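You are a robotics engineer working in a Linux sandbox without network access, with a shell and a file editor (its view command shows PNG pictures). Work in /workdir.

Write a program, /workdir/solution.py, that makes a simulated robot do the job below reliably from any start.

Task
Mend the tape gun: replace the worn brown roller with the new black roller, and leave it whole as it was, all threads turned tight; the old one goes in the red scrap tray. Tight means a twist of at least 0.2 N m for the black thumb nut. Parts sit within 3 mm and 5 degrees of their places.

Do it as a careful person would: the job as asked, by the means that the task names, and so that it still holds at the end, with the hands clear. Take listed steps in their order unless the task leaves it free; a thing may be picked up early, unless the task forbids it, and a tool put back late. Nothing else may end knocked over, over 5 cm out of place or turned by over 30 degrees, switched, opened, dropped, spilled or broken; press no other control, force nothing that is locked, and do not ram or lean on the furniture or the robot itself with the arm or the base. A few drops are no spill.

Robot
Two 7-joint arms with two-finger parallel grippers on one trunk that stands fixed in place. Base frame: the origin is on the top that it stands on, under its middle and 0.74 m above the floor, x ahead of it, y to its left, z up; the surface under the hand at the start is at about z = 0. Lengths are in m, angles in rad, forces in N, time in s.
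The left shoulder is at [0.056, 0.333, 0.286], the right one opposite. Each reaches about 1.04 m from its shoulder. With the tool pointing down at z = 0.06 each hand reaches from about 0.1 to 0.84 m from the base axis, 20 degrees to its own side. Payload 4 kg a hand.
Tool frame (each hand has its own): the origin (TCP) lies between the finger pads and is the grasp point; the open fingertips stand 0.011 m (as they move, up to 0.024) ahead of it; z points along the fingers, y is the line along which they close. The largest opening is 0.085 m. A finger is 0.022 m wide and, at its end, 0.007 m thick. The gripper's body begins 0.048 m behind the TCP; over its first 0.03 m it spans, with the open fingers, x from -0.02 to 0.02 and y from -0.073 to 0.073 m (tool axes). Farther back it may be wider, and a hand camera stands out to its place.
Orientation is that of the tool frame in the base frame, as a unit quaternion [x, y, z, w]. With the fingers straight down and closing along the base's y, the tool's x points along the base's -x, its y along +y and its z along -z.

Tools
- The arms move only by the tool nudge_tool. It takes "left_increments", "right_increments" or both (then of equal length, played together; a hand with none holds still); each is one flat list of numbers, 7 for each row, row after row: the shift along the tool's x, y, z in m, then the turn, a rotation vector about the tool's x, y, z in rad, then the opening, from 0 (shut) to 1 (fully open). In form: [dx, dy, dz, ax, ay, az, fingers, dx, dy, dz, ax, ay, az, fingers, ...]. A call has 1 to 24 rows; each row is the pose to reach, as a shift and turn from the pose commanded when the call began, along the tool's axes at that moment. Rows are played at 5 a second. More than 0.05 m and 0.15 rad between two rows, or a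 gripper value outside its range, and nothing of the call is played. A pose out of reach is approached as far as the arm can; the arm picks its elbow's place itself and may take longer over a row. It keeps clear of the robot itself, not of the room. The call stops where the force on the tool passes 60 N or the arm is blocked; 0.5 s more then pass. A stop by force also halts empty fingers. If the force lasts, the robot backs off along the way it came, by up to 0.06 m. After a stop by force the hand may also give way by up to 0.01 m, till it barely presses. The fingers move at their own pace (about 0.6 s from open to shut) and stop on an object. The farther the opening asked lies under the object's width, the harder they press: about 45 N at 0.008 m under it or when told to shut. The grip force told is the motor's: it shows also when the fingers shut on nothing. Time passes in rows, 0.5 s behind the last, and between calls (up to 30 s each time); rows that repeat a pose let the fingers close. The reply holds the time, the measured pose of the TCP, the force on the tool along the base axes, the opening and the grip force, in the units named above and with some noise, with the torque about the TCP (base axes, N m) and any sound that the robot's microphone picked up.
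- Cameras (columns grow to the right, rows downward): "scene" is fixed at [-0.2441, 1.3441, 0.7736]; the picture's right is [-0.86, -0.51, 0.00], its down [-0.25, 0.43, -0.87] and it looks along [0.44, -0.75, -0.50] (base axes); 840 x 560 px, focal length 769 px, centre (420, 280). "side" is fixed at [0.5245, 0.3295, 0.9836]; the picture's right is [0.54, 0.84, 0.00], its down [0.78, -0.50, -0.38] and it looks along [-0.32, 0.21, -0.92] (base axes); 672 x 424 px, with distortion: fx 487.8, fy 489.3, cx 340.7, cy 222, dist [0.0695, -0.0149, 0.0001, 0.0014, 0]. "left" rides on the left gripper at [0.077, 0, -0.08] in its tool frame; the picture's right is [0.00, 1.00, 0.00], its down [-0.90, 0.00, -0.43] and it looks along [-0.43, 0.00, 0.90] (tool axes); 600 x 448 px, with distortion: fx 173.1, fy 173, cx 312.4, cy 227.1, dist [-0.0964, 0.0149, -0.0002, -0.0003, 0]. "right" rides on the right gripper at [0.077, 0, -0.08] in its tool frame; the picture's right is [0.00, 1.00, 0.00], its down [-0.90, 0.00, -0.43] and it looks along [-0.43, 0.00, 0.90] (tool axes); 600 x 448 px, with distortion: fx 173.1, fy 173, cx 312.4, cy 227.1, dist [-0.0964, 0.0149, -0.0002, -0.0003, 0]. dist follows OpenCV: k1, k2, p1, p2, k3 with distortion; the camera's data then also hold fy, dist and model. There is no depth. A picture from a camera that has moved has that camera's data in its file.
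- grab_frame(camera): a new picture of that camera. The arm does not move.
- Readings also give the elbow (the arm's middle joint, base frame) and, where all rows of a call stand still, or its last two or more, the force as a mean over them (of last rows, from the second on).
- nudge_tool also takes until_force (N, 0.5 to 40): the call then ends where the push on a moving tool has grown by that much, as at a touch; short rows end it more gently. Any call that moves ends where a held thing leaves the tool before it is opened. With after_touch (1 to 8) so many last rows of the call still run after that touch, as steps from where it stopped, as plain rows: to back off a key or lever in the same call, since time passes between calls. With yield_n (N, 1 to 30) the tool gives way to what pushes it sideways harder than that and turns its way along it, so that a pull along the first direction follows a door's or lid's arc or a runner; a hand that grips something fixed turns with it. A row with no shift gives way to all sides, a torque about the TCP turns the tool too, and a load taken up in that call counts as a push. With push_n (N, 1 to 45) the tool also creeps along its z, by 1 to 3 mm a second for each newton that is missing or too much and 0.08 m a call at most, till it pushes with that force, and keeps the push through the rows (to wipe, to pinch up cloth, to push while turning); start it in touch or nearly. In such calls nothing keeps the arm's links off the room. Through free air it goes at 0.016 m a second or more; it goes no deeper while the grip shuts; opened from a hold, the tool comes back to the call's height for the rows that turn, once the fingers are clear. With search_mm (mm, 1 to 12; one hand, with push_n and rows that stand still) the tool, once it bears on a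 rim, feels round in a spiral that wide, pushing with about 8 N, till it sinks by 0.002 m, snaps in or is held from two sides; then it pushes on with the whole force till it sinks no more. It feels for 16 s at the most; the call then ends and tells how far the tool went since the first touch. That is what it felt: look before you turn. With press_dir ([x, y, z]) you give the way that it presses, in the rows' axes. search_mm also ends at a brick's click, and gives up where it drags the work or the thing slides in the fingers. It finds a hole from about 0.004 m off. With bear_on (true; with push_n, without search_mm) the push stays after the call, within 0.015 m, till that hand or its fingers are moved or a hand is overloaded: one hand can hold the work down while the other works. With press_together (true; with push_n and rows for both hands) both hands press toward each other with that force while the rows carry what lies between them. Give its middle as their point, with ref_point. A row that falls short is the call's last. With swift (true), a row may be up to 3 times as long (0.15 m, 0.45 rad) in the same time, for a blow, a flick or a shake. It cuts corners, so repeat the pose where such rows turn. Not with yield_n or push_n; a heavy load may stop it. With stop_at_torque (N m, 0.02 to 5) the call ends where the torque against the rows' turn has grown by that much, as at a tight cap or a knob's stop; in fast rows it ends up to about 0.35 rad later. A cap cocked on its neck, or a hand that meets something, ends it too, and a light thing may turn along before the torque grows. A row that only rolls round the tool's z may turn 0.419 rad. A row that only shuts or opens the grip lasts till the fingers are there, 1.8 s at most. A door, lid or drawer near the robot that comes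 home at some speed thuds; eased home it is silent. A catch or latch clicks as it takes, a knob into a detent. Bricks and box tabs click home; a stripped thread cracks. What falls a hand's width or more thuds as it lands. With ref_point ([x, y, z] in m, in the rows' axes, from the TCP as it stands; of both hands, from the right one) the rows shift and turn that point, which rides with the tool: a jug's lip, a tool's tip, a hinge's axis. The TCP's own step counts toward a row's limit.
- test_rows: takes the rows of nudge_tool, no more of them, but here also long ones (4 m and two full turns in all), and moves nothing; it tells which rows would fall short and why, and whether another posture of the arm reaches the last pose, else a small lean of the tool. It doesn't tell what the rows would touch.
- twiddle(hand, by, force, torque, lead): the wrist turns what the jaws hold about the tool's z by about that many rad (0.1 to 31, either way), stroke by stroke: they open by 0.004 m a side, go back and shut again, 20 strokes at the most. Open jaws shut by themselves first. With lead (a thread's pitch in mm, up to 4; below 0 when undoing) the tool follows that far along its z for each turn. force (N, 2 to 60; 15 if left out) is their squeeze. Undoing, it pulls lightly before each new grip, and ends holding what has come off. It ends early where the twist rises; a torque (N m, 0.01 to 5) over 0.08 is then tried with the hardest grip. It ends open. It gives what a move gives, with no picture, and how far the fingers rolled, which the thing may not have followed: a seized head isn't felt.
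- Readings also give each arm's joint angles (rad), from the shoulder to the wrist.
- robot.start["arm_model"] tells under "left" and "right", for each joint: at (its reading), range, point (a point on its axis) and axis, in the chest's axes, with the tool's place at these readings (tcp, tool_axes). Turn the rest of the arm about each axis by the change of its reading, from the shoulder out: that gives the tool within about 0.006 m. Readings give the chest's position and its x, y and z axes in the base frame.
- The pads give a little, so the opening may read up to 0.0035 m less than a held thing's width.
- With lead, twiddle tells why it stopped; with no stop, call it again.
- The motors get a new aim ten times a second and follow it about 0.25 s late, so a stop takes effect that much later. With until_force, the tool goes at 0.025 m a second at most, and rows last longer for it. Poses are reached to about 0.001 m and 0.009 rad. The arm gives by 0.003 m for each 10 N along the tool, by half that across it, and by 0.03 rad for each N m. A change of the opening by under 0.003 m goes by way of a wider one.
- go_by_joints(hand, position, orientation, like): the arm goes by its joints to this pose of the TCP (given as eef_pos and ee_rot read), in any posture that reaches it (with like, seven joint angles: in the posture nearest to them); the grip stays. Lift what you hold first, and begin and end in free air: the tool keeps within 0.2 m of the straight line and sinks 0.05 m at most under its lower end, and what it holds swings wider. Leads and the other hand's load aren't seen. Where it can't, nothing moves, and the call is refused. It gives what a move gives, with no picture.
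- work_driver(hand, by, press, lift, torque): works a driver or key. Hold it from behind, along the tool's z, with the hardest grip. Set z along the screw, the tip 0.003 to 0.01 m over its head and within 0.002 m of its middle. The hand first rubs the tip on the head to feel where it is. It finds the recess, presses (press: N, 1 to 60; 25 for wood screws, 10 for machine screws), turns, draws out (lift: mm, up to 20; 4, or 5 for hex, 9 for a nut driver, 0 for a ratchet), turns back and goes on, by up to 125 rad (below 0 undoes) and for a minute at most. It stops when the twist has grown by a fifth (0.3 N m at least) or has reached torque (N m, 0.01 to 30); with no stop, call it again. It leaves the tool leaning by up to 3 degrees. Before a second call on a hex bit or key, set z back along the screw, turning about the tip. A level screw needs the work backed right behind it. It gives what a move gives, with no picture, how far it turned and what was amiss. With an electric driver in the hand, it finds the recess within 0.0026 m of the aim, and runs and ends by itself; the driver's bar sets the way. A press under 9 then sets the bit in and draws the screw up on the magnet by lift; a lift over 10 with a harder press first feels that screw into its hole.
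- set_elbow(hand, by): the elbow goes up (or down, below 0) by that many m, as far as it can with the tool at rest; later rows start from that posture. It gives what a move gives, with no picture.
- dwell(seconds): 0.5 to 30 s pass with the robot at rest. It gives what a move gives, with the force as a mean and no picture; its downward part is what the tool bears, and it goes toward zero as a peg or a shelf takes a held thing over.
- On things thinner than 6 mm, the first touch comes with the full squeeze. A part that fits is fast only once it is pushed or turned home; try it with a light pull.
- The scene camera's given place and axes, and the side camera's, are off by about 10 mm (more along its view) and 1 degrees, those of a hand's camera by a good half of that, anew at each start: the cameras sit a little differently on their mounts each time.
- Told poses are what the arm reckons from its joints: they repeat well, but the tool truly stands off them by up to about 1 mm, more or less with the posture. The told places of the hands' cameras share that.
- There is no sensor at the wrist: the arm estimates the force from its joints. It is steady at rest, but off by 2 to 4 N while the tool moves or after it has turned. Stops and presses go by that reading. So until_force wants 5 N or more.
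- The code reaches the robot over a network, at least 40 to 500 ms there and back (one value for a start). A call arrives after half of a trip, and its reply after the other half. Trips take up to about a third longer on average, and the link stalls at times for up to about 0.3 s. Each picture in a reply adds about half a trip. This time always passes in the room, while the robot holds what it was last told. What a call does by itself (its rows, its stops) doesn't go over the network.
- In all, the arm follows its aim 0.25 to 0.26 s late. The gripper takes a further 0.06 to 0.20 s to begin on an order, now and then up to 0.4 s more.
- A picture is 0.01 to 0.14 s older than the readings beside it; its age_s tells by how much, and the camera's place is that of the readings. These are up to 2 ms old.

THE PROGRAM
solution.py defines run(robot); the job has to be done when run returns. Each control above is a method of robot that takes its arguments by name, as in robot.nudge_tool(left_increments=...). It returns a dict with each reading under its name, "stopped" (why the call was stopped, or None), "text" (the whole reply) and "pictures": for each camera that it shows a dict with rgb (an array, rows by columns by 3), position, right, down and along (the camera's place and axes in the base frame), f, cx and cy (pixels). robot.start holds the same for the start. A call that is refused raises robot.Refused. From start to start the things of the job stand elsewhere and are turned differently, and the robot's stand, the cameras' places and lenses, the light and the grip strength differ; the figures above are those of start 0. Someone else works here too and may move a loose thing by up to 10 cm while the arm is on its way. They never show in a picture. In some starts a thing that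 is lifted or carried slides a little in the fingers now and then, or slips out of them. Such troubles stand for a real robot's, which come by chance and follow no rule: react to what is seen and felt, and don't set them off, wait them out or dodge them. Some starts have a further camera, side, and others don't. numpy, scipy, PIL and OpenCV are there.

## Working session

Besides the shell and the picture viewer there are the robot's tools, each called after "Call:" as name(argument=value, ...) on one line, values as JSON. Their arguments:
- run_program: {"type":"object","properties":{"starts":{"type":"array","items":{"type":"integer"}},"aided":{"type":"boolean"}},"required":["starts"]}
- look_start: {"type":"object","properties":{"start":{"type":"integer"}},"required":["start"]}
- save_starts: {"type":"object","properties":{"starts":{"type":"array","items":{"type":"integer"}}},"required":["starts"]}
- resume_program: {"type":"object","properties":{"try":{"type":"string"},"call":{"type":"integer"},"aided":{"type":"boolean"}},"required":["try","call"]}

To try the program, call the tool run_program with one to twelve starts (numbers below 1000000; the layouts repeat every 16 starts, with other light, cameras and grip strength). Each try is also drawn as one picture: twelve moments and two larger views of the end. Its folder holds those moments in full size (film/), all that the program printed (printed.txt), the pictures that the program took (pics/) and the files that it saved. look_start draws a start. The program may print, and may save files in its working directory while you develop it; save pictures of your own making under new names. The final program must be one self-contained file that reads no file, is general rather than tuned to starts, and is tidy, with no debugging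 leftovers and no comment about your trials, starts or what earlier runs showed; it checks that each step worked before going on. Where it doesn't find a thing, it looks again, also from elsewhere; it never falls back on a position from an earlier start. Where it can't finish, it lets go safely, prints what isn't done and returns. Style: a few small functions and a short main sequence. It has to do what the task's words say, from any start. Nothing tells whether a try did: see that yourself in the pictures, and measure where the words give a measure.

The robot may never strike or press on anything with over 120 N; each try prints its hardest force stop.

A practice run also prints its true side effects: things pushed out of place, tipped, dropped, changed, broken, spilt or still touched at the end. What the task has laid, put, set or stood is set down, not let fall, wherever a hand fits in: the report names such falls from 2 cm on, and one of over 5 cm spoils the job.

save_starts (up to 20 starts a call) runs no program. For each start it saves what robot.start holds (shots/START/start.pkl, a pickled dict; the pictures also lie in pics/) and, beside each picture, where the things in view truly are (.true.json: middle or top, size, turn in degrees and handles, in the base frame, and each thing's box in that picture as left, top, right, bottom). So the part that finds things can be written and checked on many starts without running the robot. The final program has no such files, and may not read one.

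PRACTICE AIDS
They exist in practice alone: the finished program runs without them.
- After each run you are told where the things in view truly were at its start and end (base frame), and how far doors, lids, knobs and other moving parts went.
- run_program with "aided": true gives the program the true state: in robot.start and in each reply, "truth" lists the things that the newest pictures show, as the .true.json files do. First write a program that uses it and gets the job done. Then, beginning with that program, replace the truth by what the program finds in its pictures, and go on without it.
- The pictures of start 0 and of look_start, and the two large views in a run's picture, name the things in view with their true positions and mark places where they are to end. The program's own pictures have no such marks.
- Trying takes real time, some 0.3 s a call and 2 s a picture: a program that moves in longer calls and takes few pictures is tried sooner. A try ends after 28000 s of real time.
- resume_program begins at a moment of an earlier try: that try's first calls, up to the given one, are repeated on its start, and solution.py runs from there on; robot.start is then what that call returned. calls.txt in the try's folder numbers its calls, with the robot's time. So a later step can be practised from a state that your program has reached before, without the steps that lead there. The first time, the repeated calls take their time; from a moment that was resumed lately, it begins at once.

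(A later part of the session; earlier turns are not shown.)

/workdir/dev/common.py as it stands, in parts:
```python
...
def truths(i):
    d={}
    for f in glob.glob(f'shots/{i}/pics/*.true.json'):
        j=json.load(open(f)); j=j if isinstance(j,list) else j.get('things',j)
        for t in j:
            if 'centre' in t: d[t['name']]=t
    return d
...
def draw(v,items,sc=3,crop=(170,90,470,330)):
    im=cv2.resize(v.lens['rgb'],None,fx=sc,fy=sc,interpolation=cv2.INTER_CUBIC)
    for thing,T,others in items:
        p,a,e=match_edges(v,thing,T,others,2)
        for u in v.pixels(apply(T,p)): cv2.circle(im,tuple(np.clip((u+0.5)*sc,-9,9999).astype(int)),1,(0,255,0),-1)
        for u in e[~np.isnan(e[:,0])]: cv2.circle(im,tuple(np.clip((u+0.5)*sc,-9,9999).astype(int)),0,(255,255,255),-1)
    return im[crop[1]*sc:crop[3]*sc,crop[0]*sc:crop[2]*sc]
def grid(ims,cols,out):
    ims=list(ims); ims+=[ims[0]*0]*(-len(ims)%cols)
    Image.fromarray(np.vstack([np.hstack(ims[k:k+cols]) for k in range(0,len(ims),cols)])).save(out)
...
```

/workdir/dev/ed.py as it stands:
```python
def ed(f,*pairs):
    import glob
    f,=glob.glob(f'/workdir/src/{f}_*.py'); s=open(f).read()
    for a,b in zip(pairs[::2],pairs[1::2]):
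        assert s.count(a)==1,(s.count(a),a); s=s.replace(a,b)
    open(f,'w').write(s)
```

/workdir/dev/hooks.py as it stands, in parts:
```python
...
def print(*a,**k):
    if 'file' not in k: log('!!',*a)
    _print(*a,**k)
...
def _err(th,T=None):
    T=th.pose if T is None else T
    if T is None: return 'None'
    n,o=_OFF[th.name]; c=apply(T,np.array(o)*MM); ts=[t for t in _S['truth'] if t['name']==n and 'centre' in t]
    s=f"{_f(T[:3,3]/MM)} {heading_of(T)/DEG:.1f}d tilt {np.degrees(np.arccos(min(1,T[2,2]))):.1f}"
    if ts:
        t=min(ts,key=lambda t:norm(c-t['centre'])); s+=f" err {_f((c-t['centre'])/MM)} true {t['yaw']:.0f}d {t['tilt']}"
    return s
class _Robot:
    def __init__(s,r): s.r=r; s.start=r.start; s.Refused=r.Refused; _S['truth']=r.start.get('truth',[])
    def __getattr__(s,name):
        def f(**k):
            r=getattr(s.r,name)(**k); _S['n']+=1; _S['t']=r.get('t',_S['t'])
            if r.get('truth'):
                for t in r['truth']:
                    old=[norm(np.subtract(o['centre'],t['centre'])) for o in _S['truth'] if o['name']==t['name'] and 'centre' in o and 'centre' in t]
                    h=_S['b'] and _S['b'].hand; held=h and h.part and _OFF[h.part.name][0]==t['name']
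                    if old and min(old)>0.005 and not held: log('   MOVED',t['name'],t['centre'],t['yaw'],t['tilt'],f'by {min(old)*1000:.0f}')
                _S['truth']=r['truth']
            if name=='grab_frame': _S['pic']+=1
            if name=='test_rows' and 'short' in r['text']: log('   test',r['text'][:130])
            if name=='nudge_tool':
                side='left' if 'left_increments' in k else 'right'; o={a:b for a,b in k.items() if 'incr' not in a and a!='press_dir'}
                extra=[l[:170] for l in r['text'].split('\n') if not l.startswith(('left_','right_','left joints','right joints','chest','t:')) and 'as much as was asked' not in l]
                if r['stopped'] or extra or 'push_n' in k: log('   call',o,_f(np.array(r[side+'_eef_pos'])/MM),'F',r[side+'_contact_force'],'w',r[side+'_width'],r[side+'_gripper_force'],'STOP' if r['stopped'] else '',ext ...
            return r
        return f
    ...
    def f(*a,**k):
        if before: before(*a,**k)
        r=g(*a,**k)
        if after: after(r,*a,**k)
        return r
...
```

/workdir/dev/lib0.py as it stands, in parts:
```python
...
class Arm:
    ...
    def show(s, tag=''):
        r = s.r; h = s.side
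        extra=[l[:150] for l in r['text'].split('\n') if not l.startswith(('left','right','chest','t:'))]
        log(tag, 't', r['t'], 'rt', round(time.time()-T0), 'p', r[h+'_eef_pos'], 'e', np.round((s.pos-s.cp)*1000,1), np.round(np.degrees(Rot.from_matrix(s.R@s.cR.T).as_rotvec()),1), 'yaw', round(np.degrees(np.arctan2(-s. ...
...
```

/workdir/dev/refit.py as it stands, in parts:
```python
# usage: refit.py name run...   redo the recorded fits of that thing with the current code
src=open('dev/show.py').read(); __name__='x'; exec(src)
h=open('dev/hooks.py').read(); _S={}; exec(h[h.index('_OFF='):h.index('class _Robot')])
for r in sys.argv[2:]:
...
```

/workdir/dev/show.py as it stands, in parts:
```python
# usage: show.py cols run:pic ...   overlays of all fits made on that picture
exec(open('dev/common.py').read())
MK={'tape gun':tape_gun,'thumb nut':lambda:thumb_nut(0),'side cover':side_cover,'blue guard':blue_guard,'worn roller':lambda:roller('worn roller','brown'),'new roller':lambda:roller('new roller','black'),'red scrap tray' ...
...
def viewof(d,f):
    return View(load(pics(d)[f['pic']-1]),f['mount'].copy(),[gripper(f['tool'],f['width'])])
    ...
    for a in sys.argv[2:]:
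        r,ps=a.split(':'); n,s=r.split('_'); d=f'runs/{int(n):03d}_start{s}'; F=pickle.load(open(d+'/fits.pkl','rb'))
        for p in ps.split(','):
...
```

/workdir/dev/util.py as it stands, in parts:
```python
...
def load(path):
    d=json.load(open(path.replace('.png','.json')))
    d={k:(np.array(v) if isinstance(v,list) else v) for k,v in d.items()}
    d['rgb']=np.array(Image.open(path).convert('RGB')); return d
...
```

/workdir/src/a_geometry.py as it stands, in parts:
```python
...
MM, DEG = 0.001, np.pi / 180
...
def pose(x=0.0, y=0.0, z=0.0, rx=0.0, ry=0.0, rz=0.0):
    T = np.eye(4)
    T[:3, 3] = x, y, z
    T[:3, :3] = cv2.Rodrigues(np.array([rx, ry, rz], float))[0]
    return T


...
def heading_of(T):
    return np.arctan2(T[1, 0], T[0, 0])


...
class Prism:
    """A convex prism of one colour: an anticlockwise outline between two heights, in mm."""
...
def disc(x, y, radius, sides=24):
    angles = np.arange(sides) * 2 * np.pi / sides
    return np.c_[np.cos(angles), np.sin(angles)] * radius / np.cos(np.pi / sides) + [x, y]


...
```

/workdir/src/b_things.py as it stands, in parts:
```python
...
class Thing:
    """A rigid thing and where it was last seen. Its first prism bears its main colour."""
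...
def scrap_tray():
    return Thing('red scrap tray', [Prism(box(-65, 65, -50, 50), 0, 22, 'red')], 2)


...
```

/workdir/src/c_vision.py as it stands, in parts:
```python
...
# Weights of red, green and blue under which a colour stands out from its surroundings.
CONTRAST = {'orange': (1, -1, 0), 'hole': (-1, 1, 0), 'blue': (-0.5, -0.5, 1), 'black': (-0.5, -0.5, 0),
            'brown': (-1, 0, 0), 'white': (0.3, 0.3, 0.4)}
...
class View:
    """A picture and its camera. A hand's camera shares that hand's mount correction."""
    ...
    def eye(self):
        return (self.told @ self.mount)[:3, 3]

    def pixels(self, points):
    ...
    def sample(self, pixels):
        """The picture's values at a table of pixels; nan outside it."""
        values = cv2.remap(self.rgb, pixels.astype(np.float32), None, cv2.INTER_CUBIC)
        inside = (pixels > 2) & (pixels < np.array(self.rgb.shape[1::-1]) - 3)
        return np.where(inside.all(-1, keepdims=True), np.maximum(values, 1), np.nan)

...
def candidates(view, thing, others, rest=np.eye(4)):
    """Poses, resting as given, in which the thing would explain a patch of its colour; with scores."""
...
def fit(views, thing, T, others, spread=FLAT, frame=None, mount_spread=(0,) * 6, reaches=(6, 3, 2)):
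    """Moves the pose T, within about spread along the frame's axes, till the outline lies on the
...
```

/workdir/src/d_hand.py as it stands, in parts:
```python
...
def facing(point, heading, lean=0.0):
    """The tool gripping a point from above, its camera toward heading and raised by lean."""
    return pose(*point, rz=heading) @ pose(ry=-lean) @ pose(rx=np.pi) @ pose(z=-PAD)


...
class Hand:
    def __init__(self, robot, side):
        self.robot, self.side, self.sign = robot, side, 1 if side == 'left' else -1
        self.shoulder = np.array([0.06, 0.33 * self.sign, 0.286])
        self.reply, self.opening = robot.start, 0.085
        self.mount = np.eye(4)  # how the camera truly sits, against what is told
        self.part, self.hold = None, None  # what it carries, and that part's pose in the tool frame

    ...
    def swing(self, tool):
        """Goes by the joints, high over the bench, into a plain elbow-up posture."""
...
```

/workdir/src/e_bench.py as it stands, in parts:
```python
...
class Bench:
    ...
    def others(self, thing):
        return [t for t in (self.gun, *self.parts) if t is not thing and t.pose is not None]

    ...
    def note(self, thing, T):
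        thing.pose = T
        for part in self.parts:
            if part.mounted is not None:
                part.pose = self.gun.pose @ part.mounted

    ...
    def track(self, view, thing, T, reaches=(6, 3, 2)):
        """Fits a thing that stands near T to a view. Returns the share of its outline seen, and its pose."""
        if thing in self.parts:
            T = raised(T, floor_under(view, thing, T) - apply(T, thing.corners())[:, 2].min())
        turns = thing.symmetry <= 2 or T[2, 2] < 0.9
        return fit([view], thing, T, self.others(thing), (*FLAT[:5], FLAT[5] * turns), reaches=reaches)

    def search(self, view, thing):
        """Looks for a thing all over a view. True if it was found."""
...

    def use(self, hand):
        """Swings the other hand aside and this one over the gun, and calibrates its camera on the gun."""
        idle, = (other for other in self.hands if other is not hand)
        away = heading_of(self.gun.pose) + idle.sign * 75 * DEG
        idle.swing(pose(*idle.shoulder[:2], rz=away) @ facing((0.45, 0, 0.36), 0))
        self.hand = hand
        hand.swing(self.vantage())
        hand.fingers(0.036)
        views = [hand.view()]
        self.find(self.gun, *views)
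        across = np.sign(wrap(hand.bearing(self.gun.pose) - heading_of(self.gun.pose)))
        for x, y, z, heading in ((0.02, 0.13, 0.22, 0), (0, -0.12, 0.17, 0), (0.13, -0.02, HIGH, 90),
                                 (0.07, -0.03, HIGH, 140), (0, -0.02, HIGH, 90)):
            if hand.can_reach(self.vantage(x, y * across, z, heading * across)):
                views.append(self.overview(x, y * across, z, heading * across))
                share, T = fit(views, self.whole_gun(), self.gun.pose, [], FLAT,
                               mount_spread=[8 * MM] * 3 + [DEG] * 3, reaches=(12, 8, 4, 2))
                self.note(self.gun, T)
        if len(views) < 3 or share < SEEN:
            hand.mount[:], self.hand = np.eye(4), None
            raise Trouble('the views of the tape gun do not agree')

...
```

```bash
cd /workdir; ls runs | tail -10; grep -v "fit tape gun\|fit thumb" runs/014_start6/log.txt | head -50
```

```text
013_start10
013_start13
013_start3
013_start5
014_start11
014_start14
014_start3
014_start5
014_start6
014_start7
[0 0s] STEP unscrew thumb nut rt 0
[4 0s]  USE left (344.3 235.0 0.0) -45.0d tilt 0.0 err (6.4 6.8 0.0) true -37d 0
[7 26s]    call {} (388.9 545.6 380.1) F [-0.2, -0.3, -0.5] w 0.0852 0.1  ['the right forearm leant on something, up to 4 N', 'stops so far: 1']
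[9 36s]    call {} (365.3 213.8 329.8) F [2.6, 0.4, -1.0] w 0.0364 0.1  ['stops so far: 1']
[12 43s]    call {} (422.5 311.4 220.2) F [2.3, -2.0, 0.2] w 0.0364 0.0  ['stops so far: 1']
[15 46s]    call {} (258.1 122.1 170.3) F [2.8, 0.5, -0.4] w 0.0364 0.0  ['stops so far: 1']
[18 50s]    call {} (423.7 123.8 150.3) F [1.1, -1.3, -0.8] w 0.0364 0.1  ['stops so far: 1']
[21 53s]    call {} (366.6 157.7 149.7) F [2.1, -2.1, -0.9] w 0.0364 0.2  ['stops so far: 1']
[24 56s]    call {} (318.3 209.2 150.2) F [2.5, -1.5, 0.1] w 0.0364 0.1  ['stops so far: 1']
[26 59s]    call {} (355.8 258.3 150.2) F [2.6, -0.6, -1.6] w 0.0348 0.1  ['stops so far: 1']
[28 60s]    call {} (355.6 257.2 115.7) F [2.4, -1.0, -0.2] w 0.0348 0.2  ['stops so far: 1']
[30 61s]    call {} (355.4 258.0 103.1) F [3.2, -0.5, 0.3] w 0.0348 0.1  ['stops so far: 1']
[31 63s]    call {'until_force': 8} (356.7 258.4 85.5) F [0.3, -0.5, -0.4] w 0.0348 0.2  ['stops so far: 1']
[32 64s]    call {} (355.3 258.5 85.7) F [0.7, -0.7, -1.0] w 0.0308 0.1  ['stops so far: 1']
[33 68s]    call {} (356.1 258.2 86.6) F [0.2, -1.7, -2.2] w 0.0312 0.0  ['stops so far: 1']
[34 68s]   SPIN (-1, 1) h 0.53 nut in tool (-1.6 0.9 17.6)
[35 69s]    call {} (354.2 257.3 85.0) F [-0.1, -0.8, -1.8] w 0.0312 0.0  ['stops so far: 1']
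[36 77s]    call {} (354.7 257.4 85.0) F [-1.0, -0.7, -1.5] w 0.0308 0.1  ['stops so far: 1']
[37 77s]   SPIN (-1, 2) h 1.22 nut in tool (-1.5 2.0 16.0)
[38 78s]    call {} (352.7 255.4 87.0) F [-0.2, -0.2, -1.6] w 0.0308 0.0  ['stops so far: 1']
[39 85s]    call {} (353.1 255.0 87.3) F [-0.6, -0.9, -1.1] w 0.0316 0.1  ['stops so far: 1']
[40 85s]   SPIN (-1, 2) h 1.61 nut in tool (-1.2 2.5 18.3)
[41 86s]    call {} (352.2 252.8 86.9) F [-0.6, -0.6, -1.6] w 0.0312 0.1  ['stops so far: 1']
[42 93s]    call {} (353.3 252.3 86.9) F [-1.6, -0.1, -1.7] w 0.0308 0.0  ['stops so far: 1']
[43 93s]   SPIN (-1, 2) h 1.88 nut in tool (-1.6 1.2 17.9)
[44 94s]    call {} (350.6 250.5 86.9) F [-0.9, 0.7, -2.5] w 0.0308 0.0  ['stops so far: 1']
[45 101s]    call {} (350.9 250.4 87.2) F [-0.5, -1.3, -1.8] w 0.0316 0.0  ['stops so far: 1']
[46 101s]   SPIN (-1, 2) h 2.89 nut in tool (-0.5 0.6 18.2)
[47 102s]    call {} (350.1 250.1 88.3) F [-1.1, -1.2, -2.2] w 0.0316 0.0  ['stops so far: 1']
[48 110s]    call {} (350.5 250.4 88.6) F [-1.0, -0.5, -2.4] w 0.0308 0.0  ['stops so far: 1']
[49 110s]   SPIN (-1, 2) h 2.93 nut in tool (-1.4 3.2 19.6)
[50 111s]    call {} (349.2 246.7 88.1) F [-0.7, 0.5, -2.3] w 0.0308 0.0  ['stops so far: 1']
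[51 118s]    call {} (349.6 246.2 88.2) F [-0.7, 0.3, -1.8] w 0.0312 0.1  ['stops so far: 1']
[52 118s]   SPIN (-1, 2) h 3.83 nut in tool (-1.3 0.9 19.2)
[53 119s]    call {} (348.6 245.9 89.2) F [0.3, 0.3, -1.9] w 0.0312 0.1  ['stops so far: 1']
[54 126s]    call {} (348.4 245.9 89.0) F [0.1, -2.2, -0.7] w 0.0316 0.1  ['stops so far: 1']
[55 126s]   SPIN (-1, 2) h 3.90 nut in tool (-1.0 2.1 20.0)
[56 127s]    call {} (348.1 243.0 89.6) F [-0.1, -1.9, -0.9] w 0.0316 0.0  ['stops so far: 1']
[57 134s]    call {} (347.9 243.5 90.3) F [-0.1, -1.2, -1.5] w 0.0308 0.0  ['stops so far: 1']
[58 134s]   SPIN (-1, 2) h 4.44 nut in tool (-1.0 1.6 21.3)
[59 136s]    call {} (346.7 241.6 89.2) F [0.0, -0.7, -2.1] w 0.0308 0.1  ['stops so far: 1']
[60 143s]    call {} (347.7 241.6 89.7) F [0.0, -1.2, -2.4] w 0.0312 0.0  ['stops so far: 1']
[61 143s]   SPIN (-1, 2) h 4.97 nut in tool (-0.9 1.9 20.7)
[62 144s]    call {} (347.1 240.1 90.5) F [0.2, -0.3, -2.6] w 0.0312 0.0  ['stops so far: 1']
[63 151s]    call {} (346.7 239.6 90.2) F [-1.0, -0.7, -2.2] w 0.0312 0.0  ['stops so far: 1']
[64 151s]   SPIN (-1, 2) h 5.67 nut in tool (0.5 3.3 21.2)
[65 152s]    call {} (348.2 236.2 91.3) F [-1.1, 0.1, -2.7] w 0.0312 0.1  ['stops so far: 1']
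[66 160s]    call {} (348.9 236.8 91.3) F [-0.9, -0.5, -1.6] w 0.0308 0.0  ['stops so far: 1']
[67 160s]   SPIN (-1, 2) h 6.02 nut in tool (-0.3 2.0 22.3)
[67 160s] STEP set_aside thumb nut rt 305
```

View /workdir/start0/pics/000_scene.png

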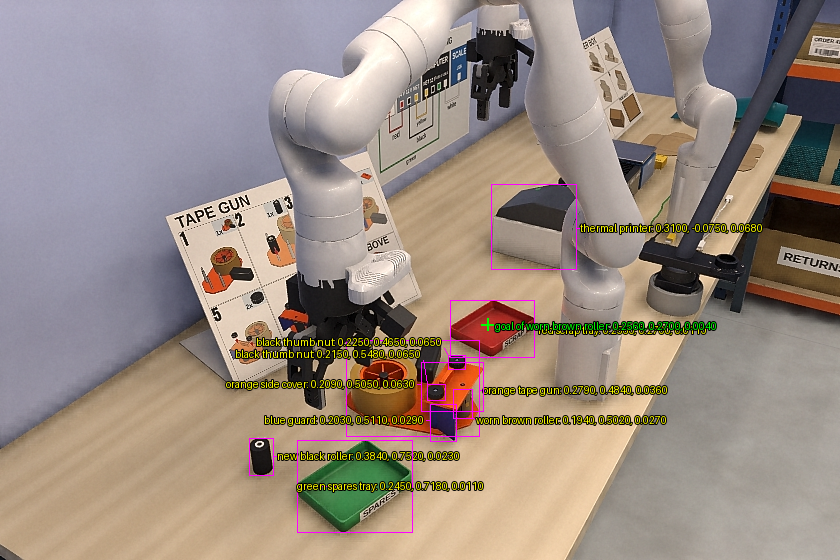

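```bash
cd /workdir && grep -l "leant\|stops so far" runs/01[34]*/log.txt; head -12 runs/014_start6/calls.txt | cut -c1-400; ls runs/014_start6 runs/014_start6/film
```

```text
runs/014_start6/log.txt
1 0.1 s grab_frame
2 0.4 s grab_frame
3 0.6 s grab_frame
4 0.8 s grab_frame
5 19.5 s nudge_tool
6 25.0 s go_by_joints
7 25.9 s nudge_tool
8 34.9 s go_by_joints
9 36.4 s nudge_tool
10 36.5 s grab_frame
11 40.9 s test_rows
12 42.7 s nudge_tool
runs/014_start6:
calls.txt
film
film.png
fits.pkl
log.txt
pics
printed.txt
solution.py

runs/014_start6/film:
00_0s.png
01_25s.png
02_46s.png
03_59s.png
04_77s.png
05_101s.png
06_126s.png
07_151s.png
08_178s.png
09_199s.png
10_233s.png
11_260s.png
```

```bash
cd /workdir && python -c "
from PIL import Image
import pickle
ims=[Image.open(f'runs/014_start6/film/{n}.png') for n in ('00_0s','01_25s')]
w,h=ims[0].size; print(w,h)
o=Image.new('RGB',(2*w,h)); [o.paste(i,(k*w,0)) for k,i in enumerate(ims)]; o.save('v/a.png')
import numpy as np
for i in range(16):
    s=pickle.load(open(f'shots/{i}/start.pkl','rb'))
    print(i,np.round(s['left_eef_pos'],2),np.round(s['right_eef_pos'],2),np.round(s['left_elbow'],2),np.round(s['right_elbow'],2), np.round(s['pictures']['side']['position'],2) if 'side' in s['pictures'] else None, np.round(s['pictures']['scene']['position'],2))
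print(np.round(np.load('dev/gunposes.npy'),3))
"
```

```text
640 400
0 [0.21 0.78 0.25] [0.37 0.06 0.35] [0.16 0.49 0.66] [ 0.17 -0.18  0.66] [0.52 0.33 0.98] [-0.24  1.34  0.77]
1 [0.42 0.62 0.27] [0.37 0.05 0.29] [0.2  0.42 0.67] [ 0.18 -0.19  0.66] [0.01 0.17 0.97] [-0.09 -0.31  0.64]
2 [0.47 0.51 0.35] [ 0.38 -0.    0.32] [0.22 0.32 0.68] [ 0.17 -0.23  0.68] [-0.11  0.09  1.08] [0.21 1.13 1.  ]
3 [0.41 0.63 0.29] [0.38 0.02 0.3 ] [0.19 0.42 0.68] [ 0.17 -0.21  0.68] [-0.12  0.17  0.97] [-0.42 -0.81  1.17]
4 [ 0.46 -0.03  0.36] [ 0.43 -0.46  0.34] [0.21 0.16 0.64] [ 0.16 -0.29  0.69] [ 0.   -0.14  0.95] [-0.35  0.51  0.88]
5 [0.39 0.59 0.3 ] [0.38 0.01 0.29] [0.17 0.38 0.69] [ 0.18 -0.22  0.68] [-0.19 -0.05  1.29] [-0.36 -0.52  0.94]
6 [0.39 0.55 0.36] [0.38 0.02 0.34] [0.14 0.35 0.7 ] [ 0.17 -0.22  0.68] [0.33 0.49 0.95] [-0.17 -0.06  0.77]
7 [0.44 0.45 0.36] [0.45 0.08 0.32] [0.16 0.31 0.7 ] [ 0.24 -0.15  0.62] [0.05 0.14 0.99] [-0.17 -0.35  0.68]
8 [0.47 0.56 0.3 ] [0.37 0.06 0.32] [0.23 0.37 0.67] [ 0.18 -0.18  0.66] [-0.04 -0.09  1.29] [ 0.01 -0.37  0.67]
9 [0.5  0.38 0.33] [ 0.45 -0.08  0.28] [0.22 0.24 0.66] [ 0.23 -0.29  0.67] [0.02 0.11 1.05] [-0.37 -0.62  1.03]
10 [0.39 0.55 0.29] [0.38 0.01 0.32] [0.16 0.36 0.69] [ 0.17 -0.22  0.68] [-0.02  0.55  0.94] [-0.2   1.14  0.91]
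11 [0.47 0.41 0.33] [ 0.46 -0.06  0.27] [0.21 0.25 0.67] [ 0.24 -0.27  0.66] [0.32 0.11 1.04] [-0.01 -0.4   0.83]
12 [0.41 0.59 0.3 ] [0.38 0.01 0.29] [0.18 0.38 0.68] [ 0.17 -0.21  0.67] [0.13 0.03 0.94] [0.7  0.66 0.76]
13 [0.44 0.4  0.26] [ 0.45 -0.1   0.31] [0.22 0.2  0.65] [ 0.22 -0.31  0.67] [-0.2   0.24  1.28] [ 0.02 -0.36  0.84]
14 [0.37 0.51 0.34] [0.38 0.02 0.25] [0.11 0.34 0.7 ] [ 0.18 -0.21  0.67] [0.34 0.18 1.02] [-0.25 -0.2   0.81]
15 [0.42 0.51 0.3 ] [0.37 0.04 0.34] [0.16 0.35 0.69] [ 0.18 -0.2   0.67] [-0.01  0.07  0.96] [-0.37 -0.46  0.95]
[[ 0.22   0.507  0.115]
 [ 0.279  0.299  0.001]
 [ 0.136  0.111 -0.079]
 [ 0.23   0.261 -0.08 ]
 [ 0.265 -0.076 -0.177]
 [ 0.177  0.27   0.008]
 [ 0.331  0.225 -0.656]
 [ 0.181  0.205 -0.086]
 [ 0.19   0.304  0.012]
 [ 0.163  0.114 -0.163]
 [ 0.23   0.498  0.024]
 [ 0.213  0.123 -0.01 ]
 [ 0.301  0.273 -0.912]
 [ 0.231  0.106 -0.074]
 [ 0.164  0.164 -0.001]
 [ 0.253  0.213  0.073]]
```

View /workdir/v/a.png

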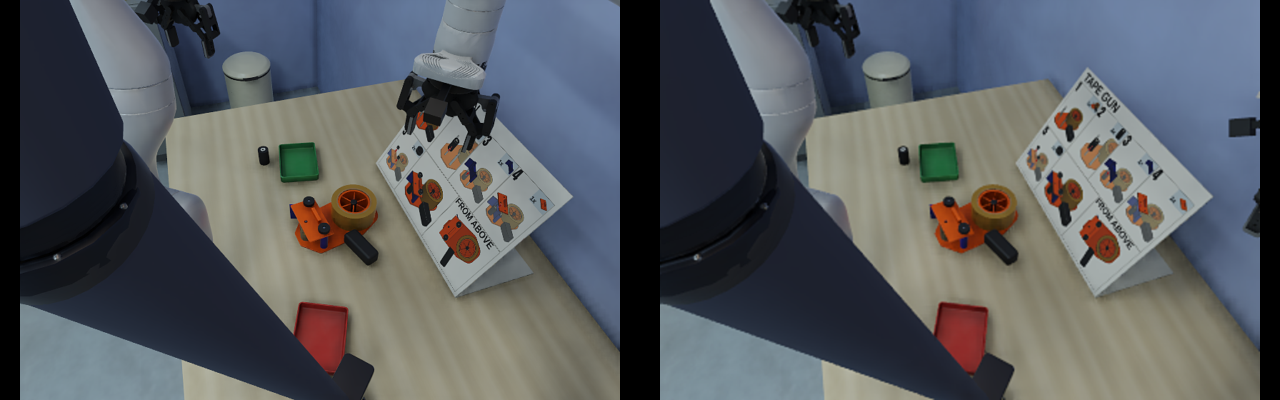

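```bash
cd /workdir && cat > dev/t5.py <<'E'
exec(open('dev/common.py').read())
ims=[]
for i in (6,12,4,9):
  for cam in ('scene','side','right'):
    v=View(load(f'shots/{i}/pics/000_{cam}.png'))
    g=np.pad(np.moveaxis(np.mgrid[1.0:-0.4:-0.004,1.0:-0.9:-0.004],0,-1),((0,0),(0,0),(0,1)))
    im=np.nan_to_num(v.sample(v.pixels(g))).clip(0,255).astype(np.uint8).copy()
    for y in (0.33,-0.33):
        for r in (0.05,0.3,0.5): cv2.circle(im,(int((1-y)/0.004),int(0.94/0.004)),int(r/0.004),(255,255,0),1)
    cv2.putText(im,f'{i} {cam}',(3,14),0,0.5,(255,255,255)); ims.append(im)
grid(ims,3,'v/a.png')
E
python dev/t5.py
```

```text
(no output)
```

View /workdir/v/a.png

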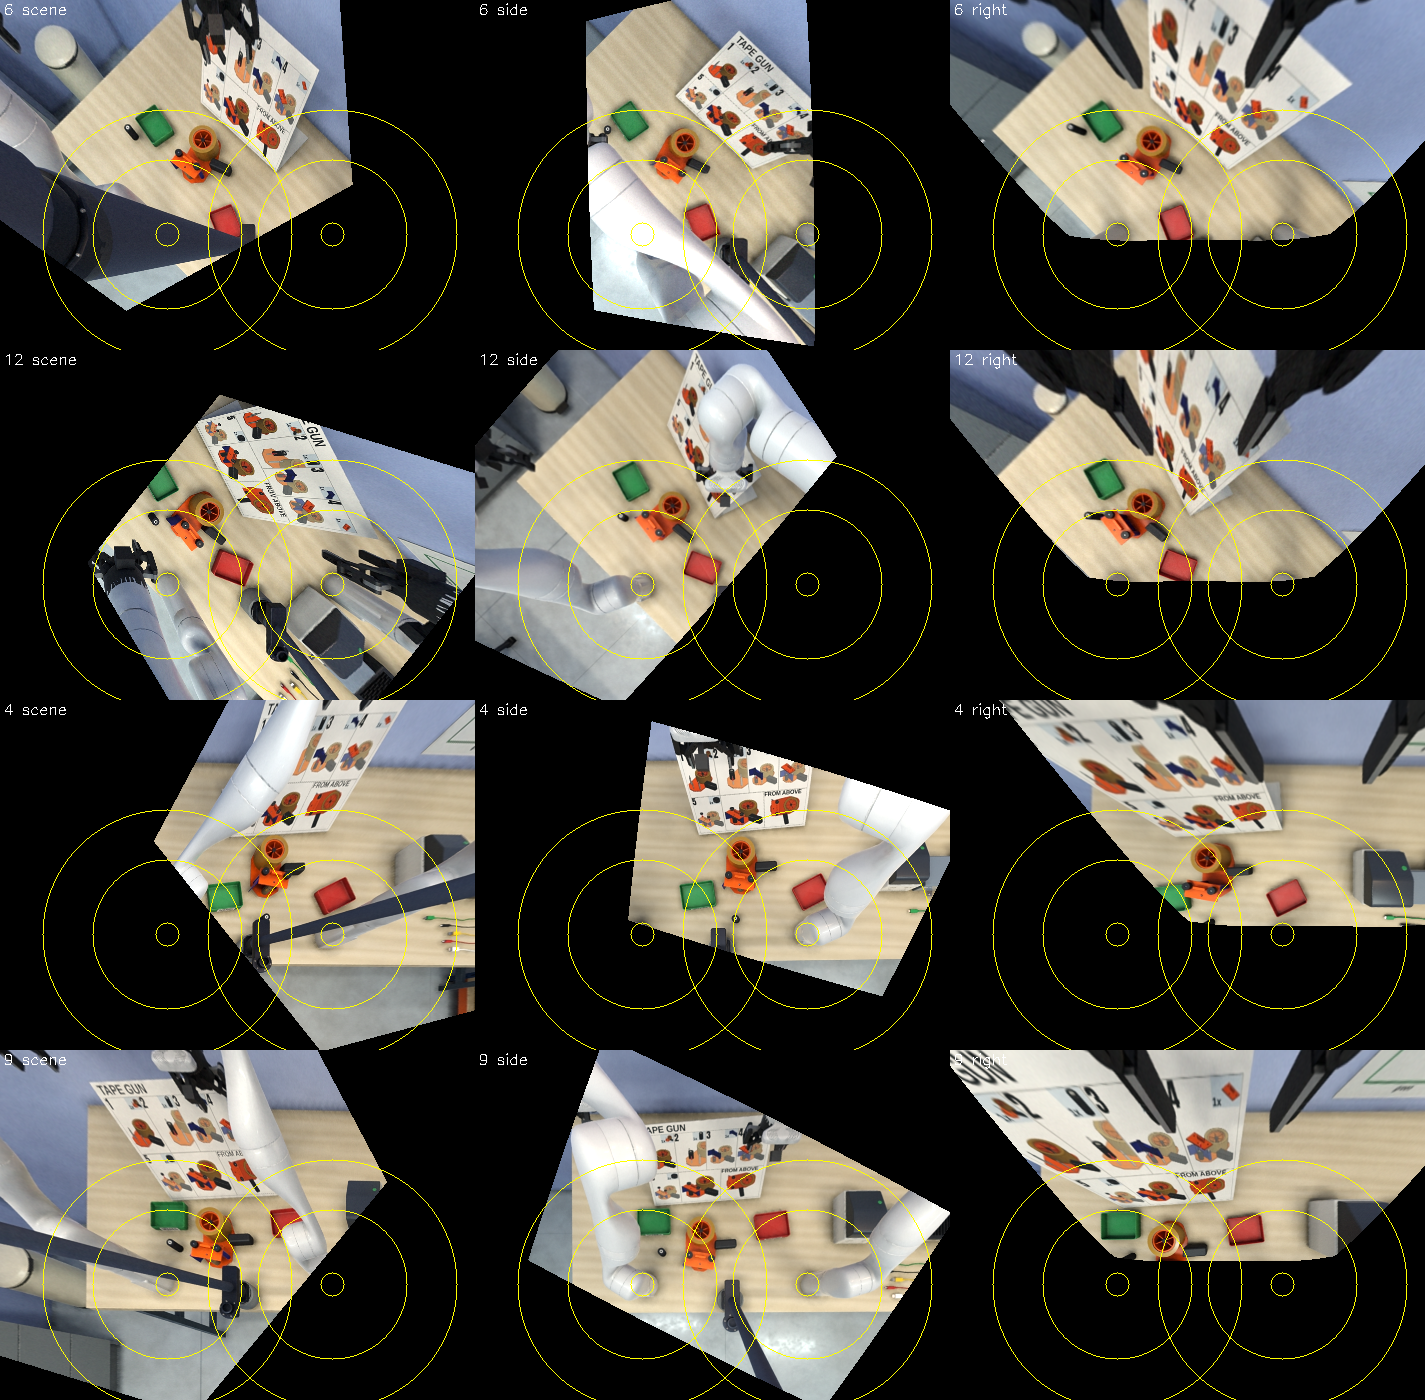

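```bash
cd /workdir
python - <<'E'
exec(open('dev/ed.py').read())
ed('c',"CONTRAST = {'orange': (1, -1, 0), 'hole'","CONTRAST = {'orange': (1, -1, 0), 'red': (0, -1, 0), 'hole'")
ed('d',"        self.mount = np.eye(4)  #","        self.home = self.pose\n        self.mount = np.eye(4)  #")
ed('e','''    def use(self, hand):
        """Swings the other hand aside and this one over the gun, and calibrates its camera on the gun."""
        idle, = (other for other in self.hands if other is not hand)
        away = heading_of(self.gun.pose) + idle.sign * 75 * DEG
        idle.swing(pose(*idle.shoulder[:2], rz=away) @ facing((0.45, 0, 0.36), 0))
''','''    def park(self, hand):
        """Swings a hand aside, no nearer to the wall behind the bench than it stood at the start."""
        bearing = hand.bearing(hand.home) + hand.sign * 45 * DEG
        aside = pose(*hand.shoulder[:2], rz=bearing) @ facing((0.45, 0, 0.36), 0)
        rearward = self.gun.pose[:3, 0]
        hand.swing(pose(*rearward * min((hand.home - aside)[:3, 3] @ rearward, 0)) @ aside)

    def use(self, hand):
        """Parks the other hand, swings this one over the gun, and calibrates its camera on the gun."""
        self.park(next(other for other in self.hands if other is not hand))
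''')
E
cat > dev/t6.py <<'E'
# search tray and new roller in the first overview of old runs
src=open('dev/show.py').read(); __name__='x'; exec(src)
h=open('dev/hooks.py').read(); _S={}; exec(h[h.index('_OFF='):h.index('class _Robot')])
class R: start=pickle.load(open('shots/0/start.pkl','rb'))
ims=[]
for d in sys.argv[1:]:
    F=pickle.load(open(d+'/fits.pkl','rb')); c=[f for f in F if f['calib']][-1]; f=dict(F[0],mount=c['mount'])
    v=viewof(d,f); b=Bench(R); b.note(b.gun,c['T']); _S['truth']=f['truth']; it=[]
    for th in (b.tray,b.new):
        rests=[np.eye(4)]+([pose(ry=90*DEG)] if th is b.new else [])
        found=sorted((x for r in rests for x in candidates(v,th,b.others(th),r)),key=first)[-4:]
        for s,T in found[::-1]:
            if s>0.35:
                sh,U=b.track(v,th,T,(10,5,3,2)); print(d[-7:],th.name,f'{s:.2f} {sh:.2f}',_err(th,U))
                if th is b.tray: break
        if b.search(v,th): it.append((th,th.pose,b.others(th)))
    ims.append(draw(v,it,2,(120,100,520,400)))
grid(ims,2,'v/a.png')
E
python dev/t6.py runs/014_start* runs/013_start{0,10,13}
```

```text
start11 red scrap tray 0.83 0.54 (287.4 -147.5 0.0) 119.4d tilt 0.0 err (-0.6 -0.5 0.0) true -58d 0
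start11 new roller 0.77 0.18 (-49.8 -882.2 14.1) -175.9d tilt 90.0 err (-261.7 -1127.8 -8.9) true -141d 0
start11 new roller 0.76 0.19 (-95.3 -887.0 14.1) 6.5d tilt 90.0 err (-261.5 -1128.4 -8.9) true -141d 0
start11 new roller 0.74 0.13 (-76.0 -863.7 14.1) -54.9d tilt 90.0 err (-251.7 -1126.5 -8.9) true -141d 0
start11 new roller 0.74 0.18 (-95.2 -883.4 14.1) -5.6d tilt 90.0 err (-261.3 -1129.7 -8.9) true -141d 0
start14 red scrap tray 0.84 0.50 (241.7 -79.0 0.0) 80.1d tilt 0.0 err (0.7 -3.0 0.0) true -100d 0
start14 new roller 0.73 0.99 (160.9 435.4 14.1) 107.0d tilt 90.0 err (-2.8 8.4 -8.9) true -56d 0
start14 new roller 0.73 0.83 (147.5 479.5 14.1) -73.1d tilt 90.0 err (-2.8 8.5 -8.9) true -56d 0
start14 new roller 0.70 0.24 (87.0 854.8 14.1) -170.1d tilt 90.0 err (-92.6 401.9 -8.9) true -56d 0
start14 new roller 0.70 0.19 (39.9 850.7 14.1) 13.2d tilt 90.0 err (-94.7 406.9 -8.9) true -56d 0
_start3 red scrap tray 0.80 0.53 (194.2 19.9 0.0) 94.3d tilt 0.0 err (-0.8 -2.1 0.0) true -86d 0
_start3 new roller 0.65 0.57 (280.3 431.7 14.1) 109.2d tilt 90.0 err (-2.3 9.4 -8.9) true -133d 0
_start3 new roller 0.64 0.55 (268.5 465.5 14.1) -70.7d tilt 90.0 err (1.1 -0.2 -8.9) true -133d 0
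_start3 new roller 0.63 1.00 (275.7 443.1 0.0) 0.0d tilt 0.0 err (0.7 -0.9 0.0) true -133d 0
_start3 new roller 0.62 0.59 (279.4 431.6 14.1) 107.1d tilt 90.0 err (-2.3 9.5 -8.9) true -133d 0
_start5 red scrap tray 0.81 0.76 (178.5 2.3 0.0) 52.8d tilt 0.0 err (-0.5 -1.7 0.0) true -129d 0
_start5 new roller 0.63 1.00 (343.3 391.5 0.0) 0.0d tilt 0.0 err (0.3 -0.5 0.0) true -18d 0
_start5 new roller 0.56 0.61 (-49.6 -39.0 14.1) 85.6d tilt 90.0 err (-390.9 -408.1 -8.9) true -18d 0
_start5 new roller 0.56 0.78 (-46.9 7.1 14.1) -92.3d tilt 90.0 err (-390.8 -407.9 -8.9) true -18d 0
_start5 new roller 0.55 0.42 (355.8 424.2 14.1) -110.3d tilt 90.0 err (4.8 10.6 -8.9) true -18d 0
_start6 red scrap tray 0.81 0.57 (106.9 93.3 0.0) 20.8d tilt 0.0 err (-2.1 -1.7 0.0) true -159d 0
_start6 new roller 0.87 0.67 (-81.1 -68.9 14.1) 1.2d tilt 90.0 err (-531.1 -534.5 -8.9) true -71d 0
_start6 new roller 0.87 0.77 (-33.5 -67.7 14.1) -178.4d tilt 90.0 err (-529.5 -534.4 -8.9) true -71d 0
_start6 new roller 0.82 0.70 (-73.2 -69.4 14.1) 3.9d tilt 90.0 err (-523.3 -533.8 -8.9) true -71d 0
_start6 new roller 0.82 0.86 (-27.3 -66.2 14.1) -175.9d tilt 90.0 err (-523.3 -533.9 -8.9) true -71d 0
_start7 red scrap tray 0.81 0.63 (219.4 -37.6 0.0) 85.4d tilt 0.0 err (0.4 -1.6 0.0) true -94d 0
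_start7 new roller 0.61 1.00 (385.4 323.8 0.0) 0.0d tilt 0.0 err (-0.6 -0.2 0.0) true 98d 0
_start7 new roller 0.52 0.39 (398.9 340.0 14.1) -131.4d tilt 90.0 err (-2.3 -1.3 -8.9) true 98d 0
_start7 new roller 0.51 0.48 (377.3 315.5 14.1) 48.7d tilt 90.0 err (6.5 8.8 -8.9) true 98d 0
_start7 new roller 0.51 0.56 (44.1 -14.0 14.1) 174.9d tilt 90.0 err (-364.9 -336.0 -8.9) true 98d 0Traceback (most recent call last):
  File "/workdir/dev/t6.py", line 7, in <module>
    F=pickle.load(open(d+'/fits.pkl','rb')); c=[f for f in F if f['calib']][-1]; f=dict(F[0],mount=c['mount'])
                  ~~~~^^^^^^^^^^^^^^^^^^^^
FileNotFoundError: [Errno 2] No such file or directory: 'runs/013_start0/fits.pkl'
```

```bash
cd /workdir && python dev/t6.py runs/014_start{3,5,6,7} >/dev/null; python -c "
exec(open('dev/common.py').read())
for i in range(16):
    t=truths(i); print(i,[(k[:9],t[k]['centre'],t[k].get('size')) for k in ('red scrap tray','green spares tray') if k in t], t.get('new black roller',{}).get('centre'))
"
```

```text
0 [('red scrap', [0.256, 0.27, 0.011], [0.13, 0.1, 0.022]), ('green spa', [0.245, 0.718, 0.011], [0.13, 0.1, 0.022])] [0.384, 0.752, 0.023]
1 [('red scrap', [0.211, 0.065, 0.011], [0.13, 0.1, 0.022]), ('green spa', [0.242, 0.485, 0.011], [0.13, 0.1, 0.022])] [0.278, 0.474, 0.027]
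2 [('red scrap', [0.288, -0.172, 0.011], [0.13, 0.1, 0.022]), ('green spa', [0.264, 0.33, 0.011], [0.13, 0.1, 0.022])] [0.144, 0.261, 0.023]
3 [('red scrap', [0.195, 0.022, 0.011], [0.13, 0.1, 0.022]), ('green spa', [0.176, 0.444, 0.011], [0.13, 0.1, 0.022])] [0.275, 0.444, 0.023]
4 [('red scrap', [0.218, -0.354, 0.011], [0.13, 0.1, 0.022])] [0.115, -0.055, 0.023]
5 [('red scrap', [0.179, 0.004, 0.011], [0.13, 0.1, 0.022]), ('green spa', [0.177, 0.462, 0.011], [0.13, 0.1, 0.022])] [0.343, 0.392, 0.023]
6 [('red scrap', [0.109, 0.095, 0.011], [0.13, 0.1, 0.022]), ('green spa', [0.508, 0.379, 0.011], [0.13, 0.1, 0.022])] [0.473, 0.466, 0.023]
7 [('red scrap', [0.219, -0.036, 0.011], [0.13, 0.1, 0.022]), ('green spa', [0.256, 0.394, 0.011], [0.13, 0.1, 0.022])] [0.386, 0.324, 0.023]
8 [('red scrap', [0.214, 0.063, 0.011], [0.13, 0.1, 0.022]), ('green spa', [0.25, 0.492, 0.011], [0.13, 0.1, 0.022])] [0.268, 0.464, 0.027]
9 [('red scrap', [0.292, -0.167, 0.011], [0.13, 0.1, 0.022]), ('green spa', [0.309, 0.297, 0.011], [0.13, 0.1, 0.022])] [0.188, 0.264, 0.023]
10 [('red scrap', [0.298, 0.248, 0.011], [0.13, 0.1, 0.022]), ('green spa', [0.235, 0.699, 0.011], [0.13, 0.1, 0.022])] [0.406, 0.624, 0.023]
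11 [('red scrap', [0.288, -0.147, 0.011], [0.13, 0.1, 0.022]), ('green spa', [0.307, 0.296, 0.011], [0.13, 0.1, 0.022])] [0.189, 0.244, 0.023]
12 [('red scrap', [0.138, 0.087, 0.011], [0.13, 0.1, 0.022]), ('green spa', [0.478, 0.371, 0.011], [0.13, 0.1, 0.022])] [0.334, 0.397, 0.023]
13 [('red scrap', [0.291, -0.146, 0.011], [0.13, 0.1, 0.022]), ('green spa', [0.249, 0.274, 0.011], [0.13, 0.1, 0.022])] [0.323, 0.405, 0.023]
14 [('red scrap', [0.241, -0.076, 0.011], [0.13, 0.1, 0.022]), ('green spa', [0.257, 0.366, 0.011], [0.13, 0.1, 0.022])] [0.157, 0.449, 0.023]
15 [('red scrap', [0.232, -0.037, 0.011], [0.13, 0.1, 0.022]), ('green spa', [0.233, 0.396, 0.011], [0.13, 0.1, 0.022])] [0.405, 0.431, 0.023]
```

View /workdir/v/a.png

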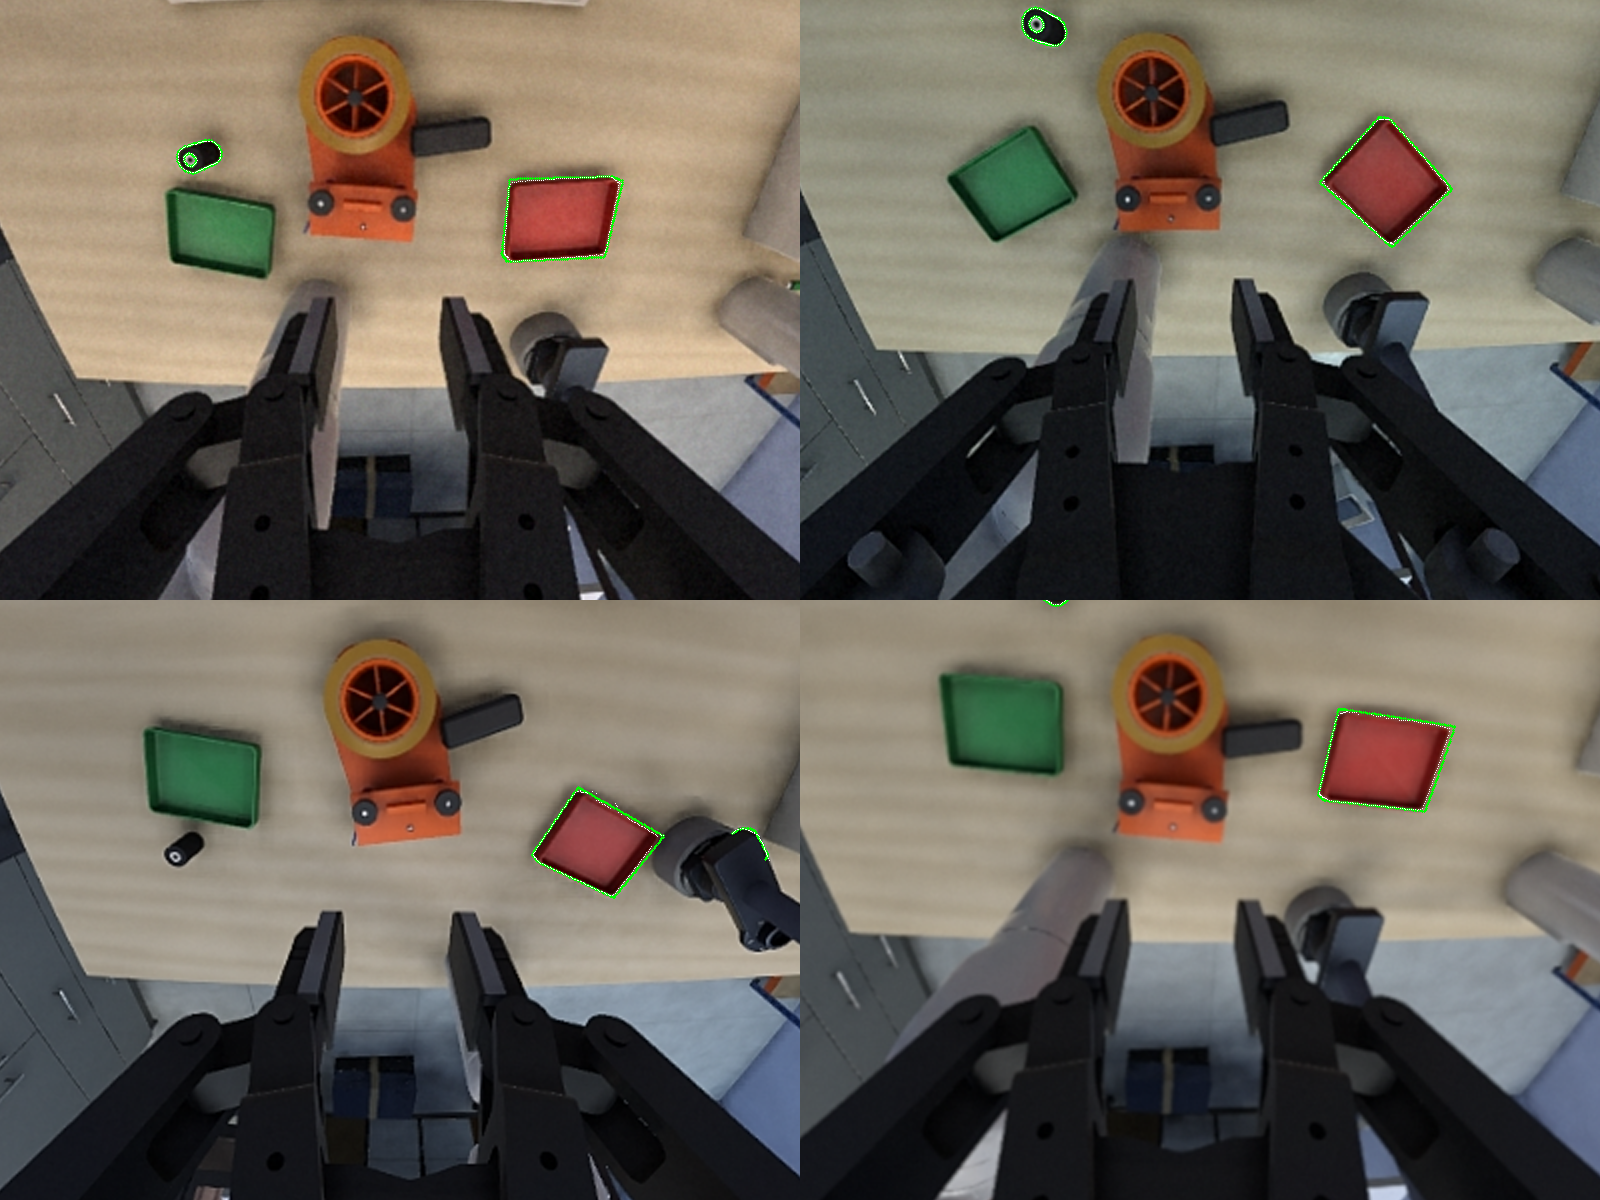

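```bash
cd /workdir && cat > dev/t7.py <<'E'
src=open('dev/show.py').read(); __name__='x'; exec(src)
class R: start=pickle.load(open('shots/0/start.pkl','rb'))
V=[]
for d in glob.glob('runs/014*'):
    F=pickle.load(open(d+'/fits.pkl','rb')); C=[f for f in F if f['calib']]; c=C[-1]
    v=viewof(d,dict(F[0],mount=c['mount'])); s,T=max(candidates(v,scrap_tray(),[]),key=first)
    V+=[(v,T)]+[(viewof(d,dict(f,mount=c['mount'])),T) for f in C[-5:-2]]
def rr(a,b,r): d=disc(0,0,r,8)@pose(rz=np.pi/8)[:2,:2].T; return d+np.sign(d)*[a-r,b-r]
for con in ((0,-1,0),(1,-1,0),(0.5,-1,0)):
  CONTRAST['red']=con
  for a,b,low in ((65,50,0),(64,49,0),(64,49,10),(65,50,10),(65,50,16),(63,48,6)):
    th=Thing('t',[Prism(rr(a,b,8),low,22,'red')],2); s=[fit([v],th,T,[],reaches=(10,5,3,2))[0] for v,T in V]
    print(con,a,b,low,np.round(np.percentile(s,[0,10,50,90]),2))
E
python dev/t7.py
```

```text
(0, -1, 0) 65 50 0 [0.   0.5  0.61 0.95]
(0, -1, 0) 64 49 0 [0.   0.77 0.96 1.  ]
(0, -1, 0) 64 49 10 [0.  0.6 0.9 1. ]
(0, -1, 0) 65 50 10 [0.   0.62 0.82 1.  ]
(0, -1, 0) 65 50 16 [0.   0.53 0.78 0.98]
(0, -1, 0) 63 48 6 [0.   0.52 0.79 1.  ]
(1, -1, 0) 65 50 0 [0.   0.53 0.77 0.96]
(1, -1, 0) 64 49 0 [0.   0.57 0.84 1.  ]
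(1, -1, 0) 64 49 10 [0.   0.53 0.77 0.98]
(1, -1, 0) 65 50 10 [0.   0.55 0.89 0.98]
(1, -1, 0) 65 50 16 [0.   0.59 0.9  0.99]
(1, -1, 0) 63 48 6 [0.   0.5  0.65 0.96]
(0.5, -1, 0) 65 50 0 [0.   0.51 0.77 1.  ]
(0.5, -1, 0) 64 49 0 [0.   0.82 0.98 1.  ]
(0.5, -1, 0) 64 49 10 [0.   0.61 0.91 1.  ]
(0.5, -1, 0) 65 50 10 [0.   0.74 0.97 1.  ]
(0.5, -1, 0) 65 50 16 [0.   0.58 0.83 1.  ]
(0.5, -1, 0) 63 48 6 [0.   0.49 0.77 1.  ]
```

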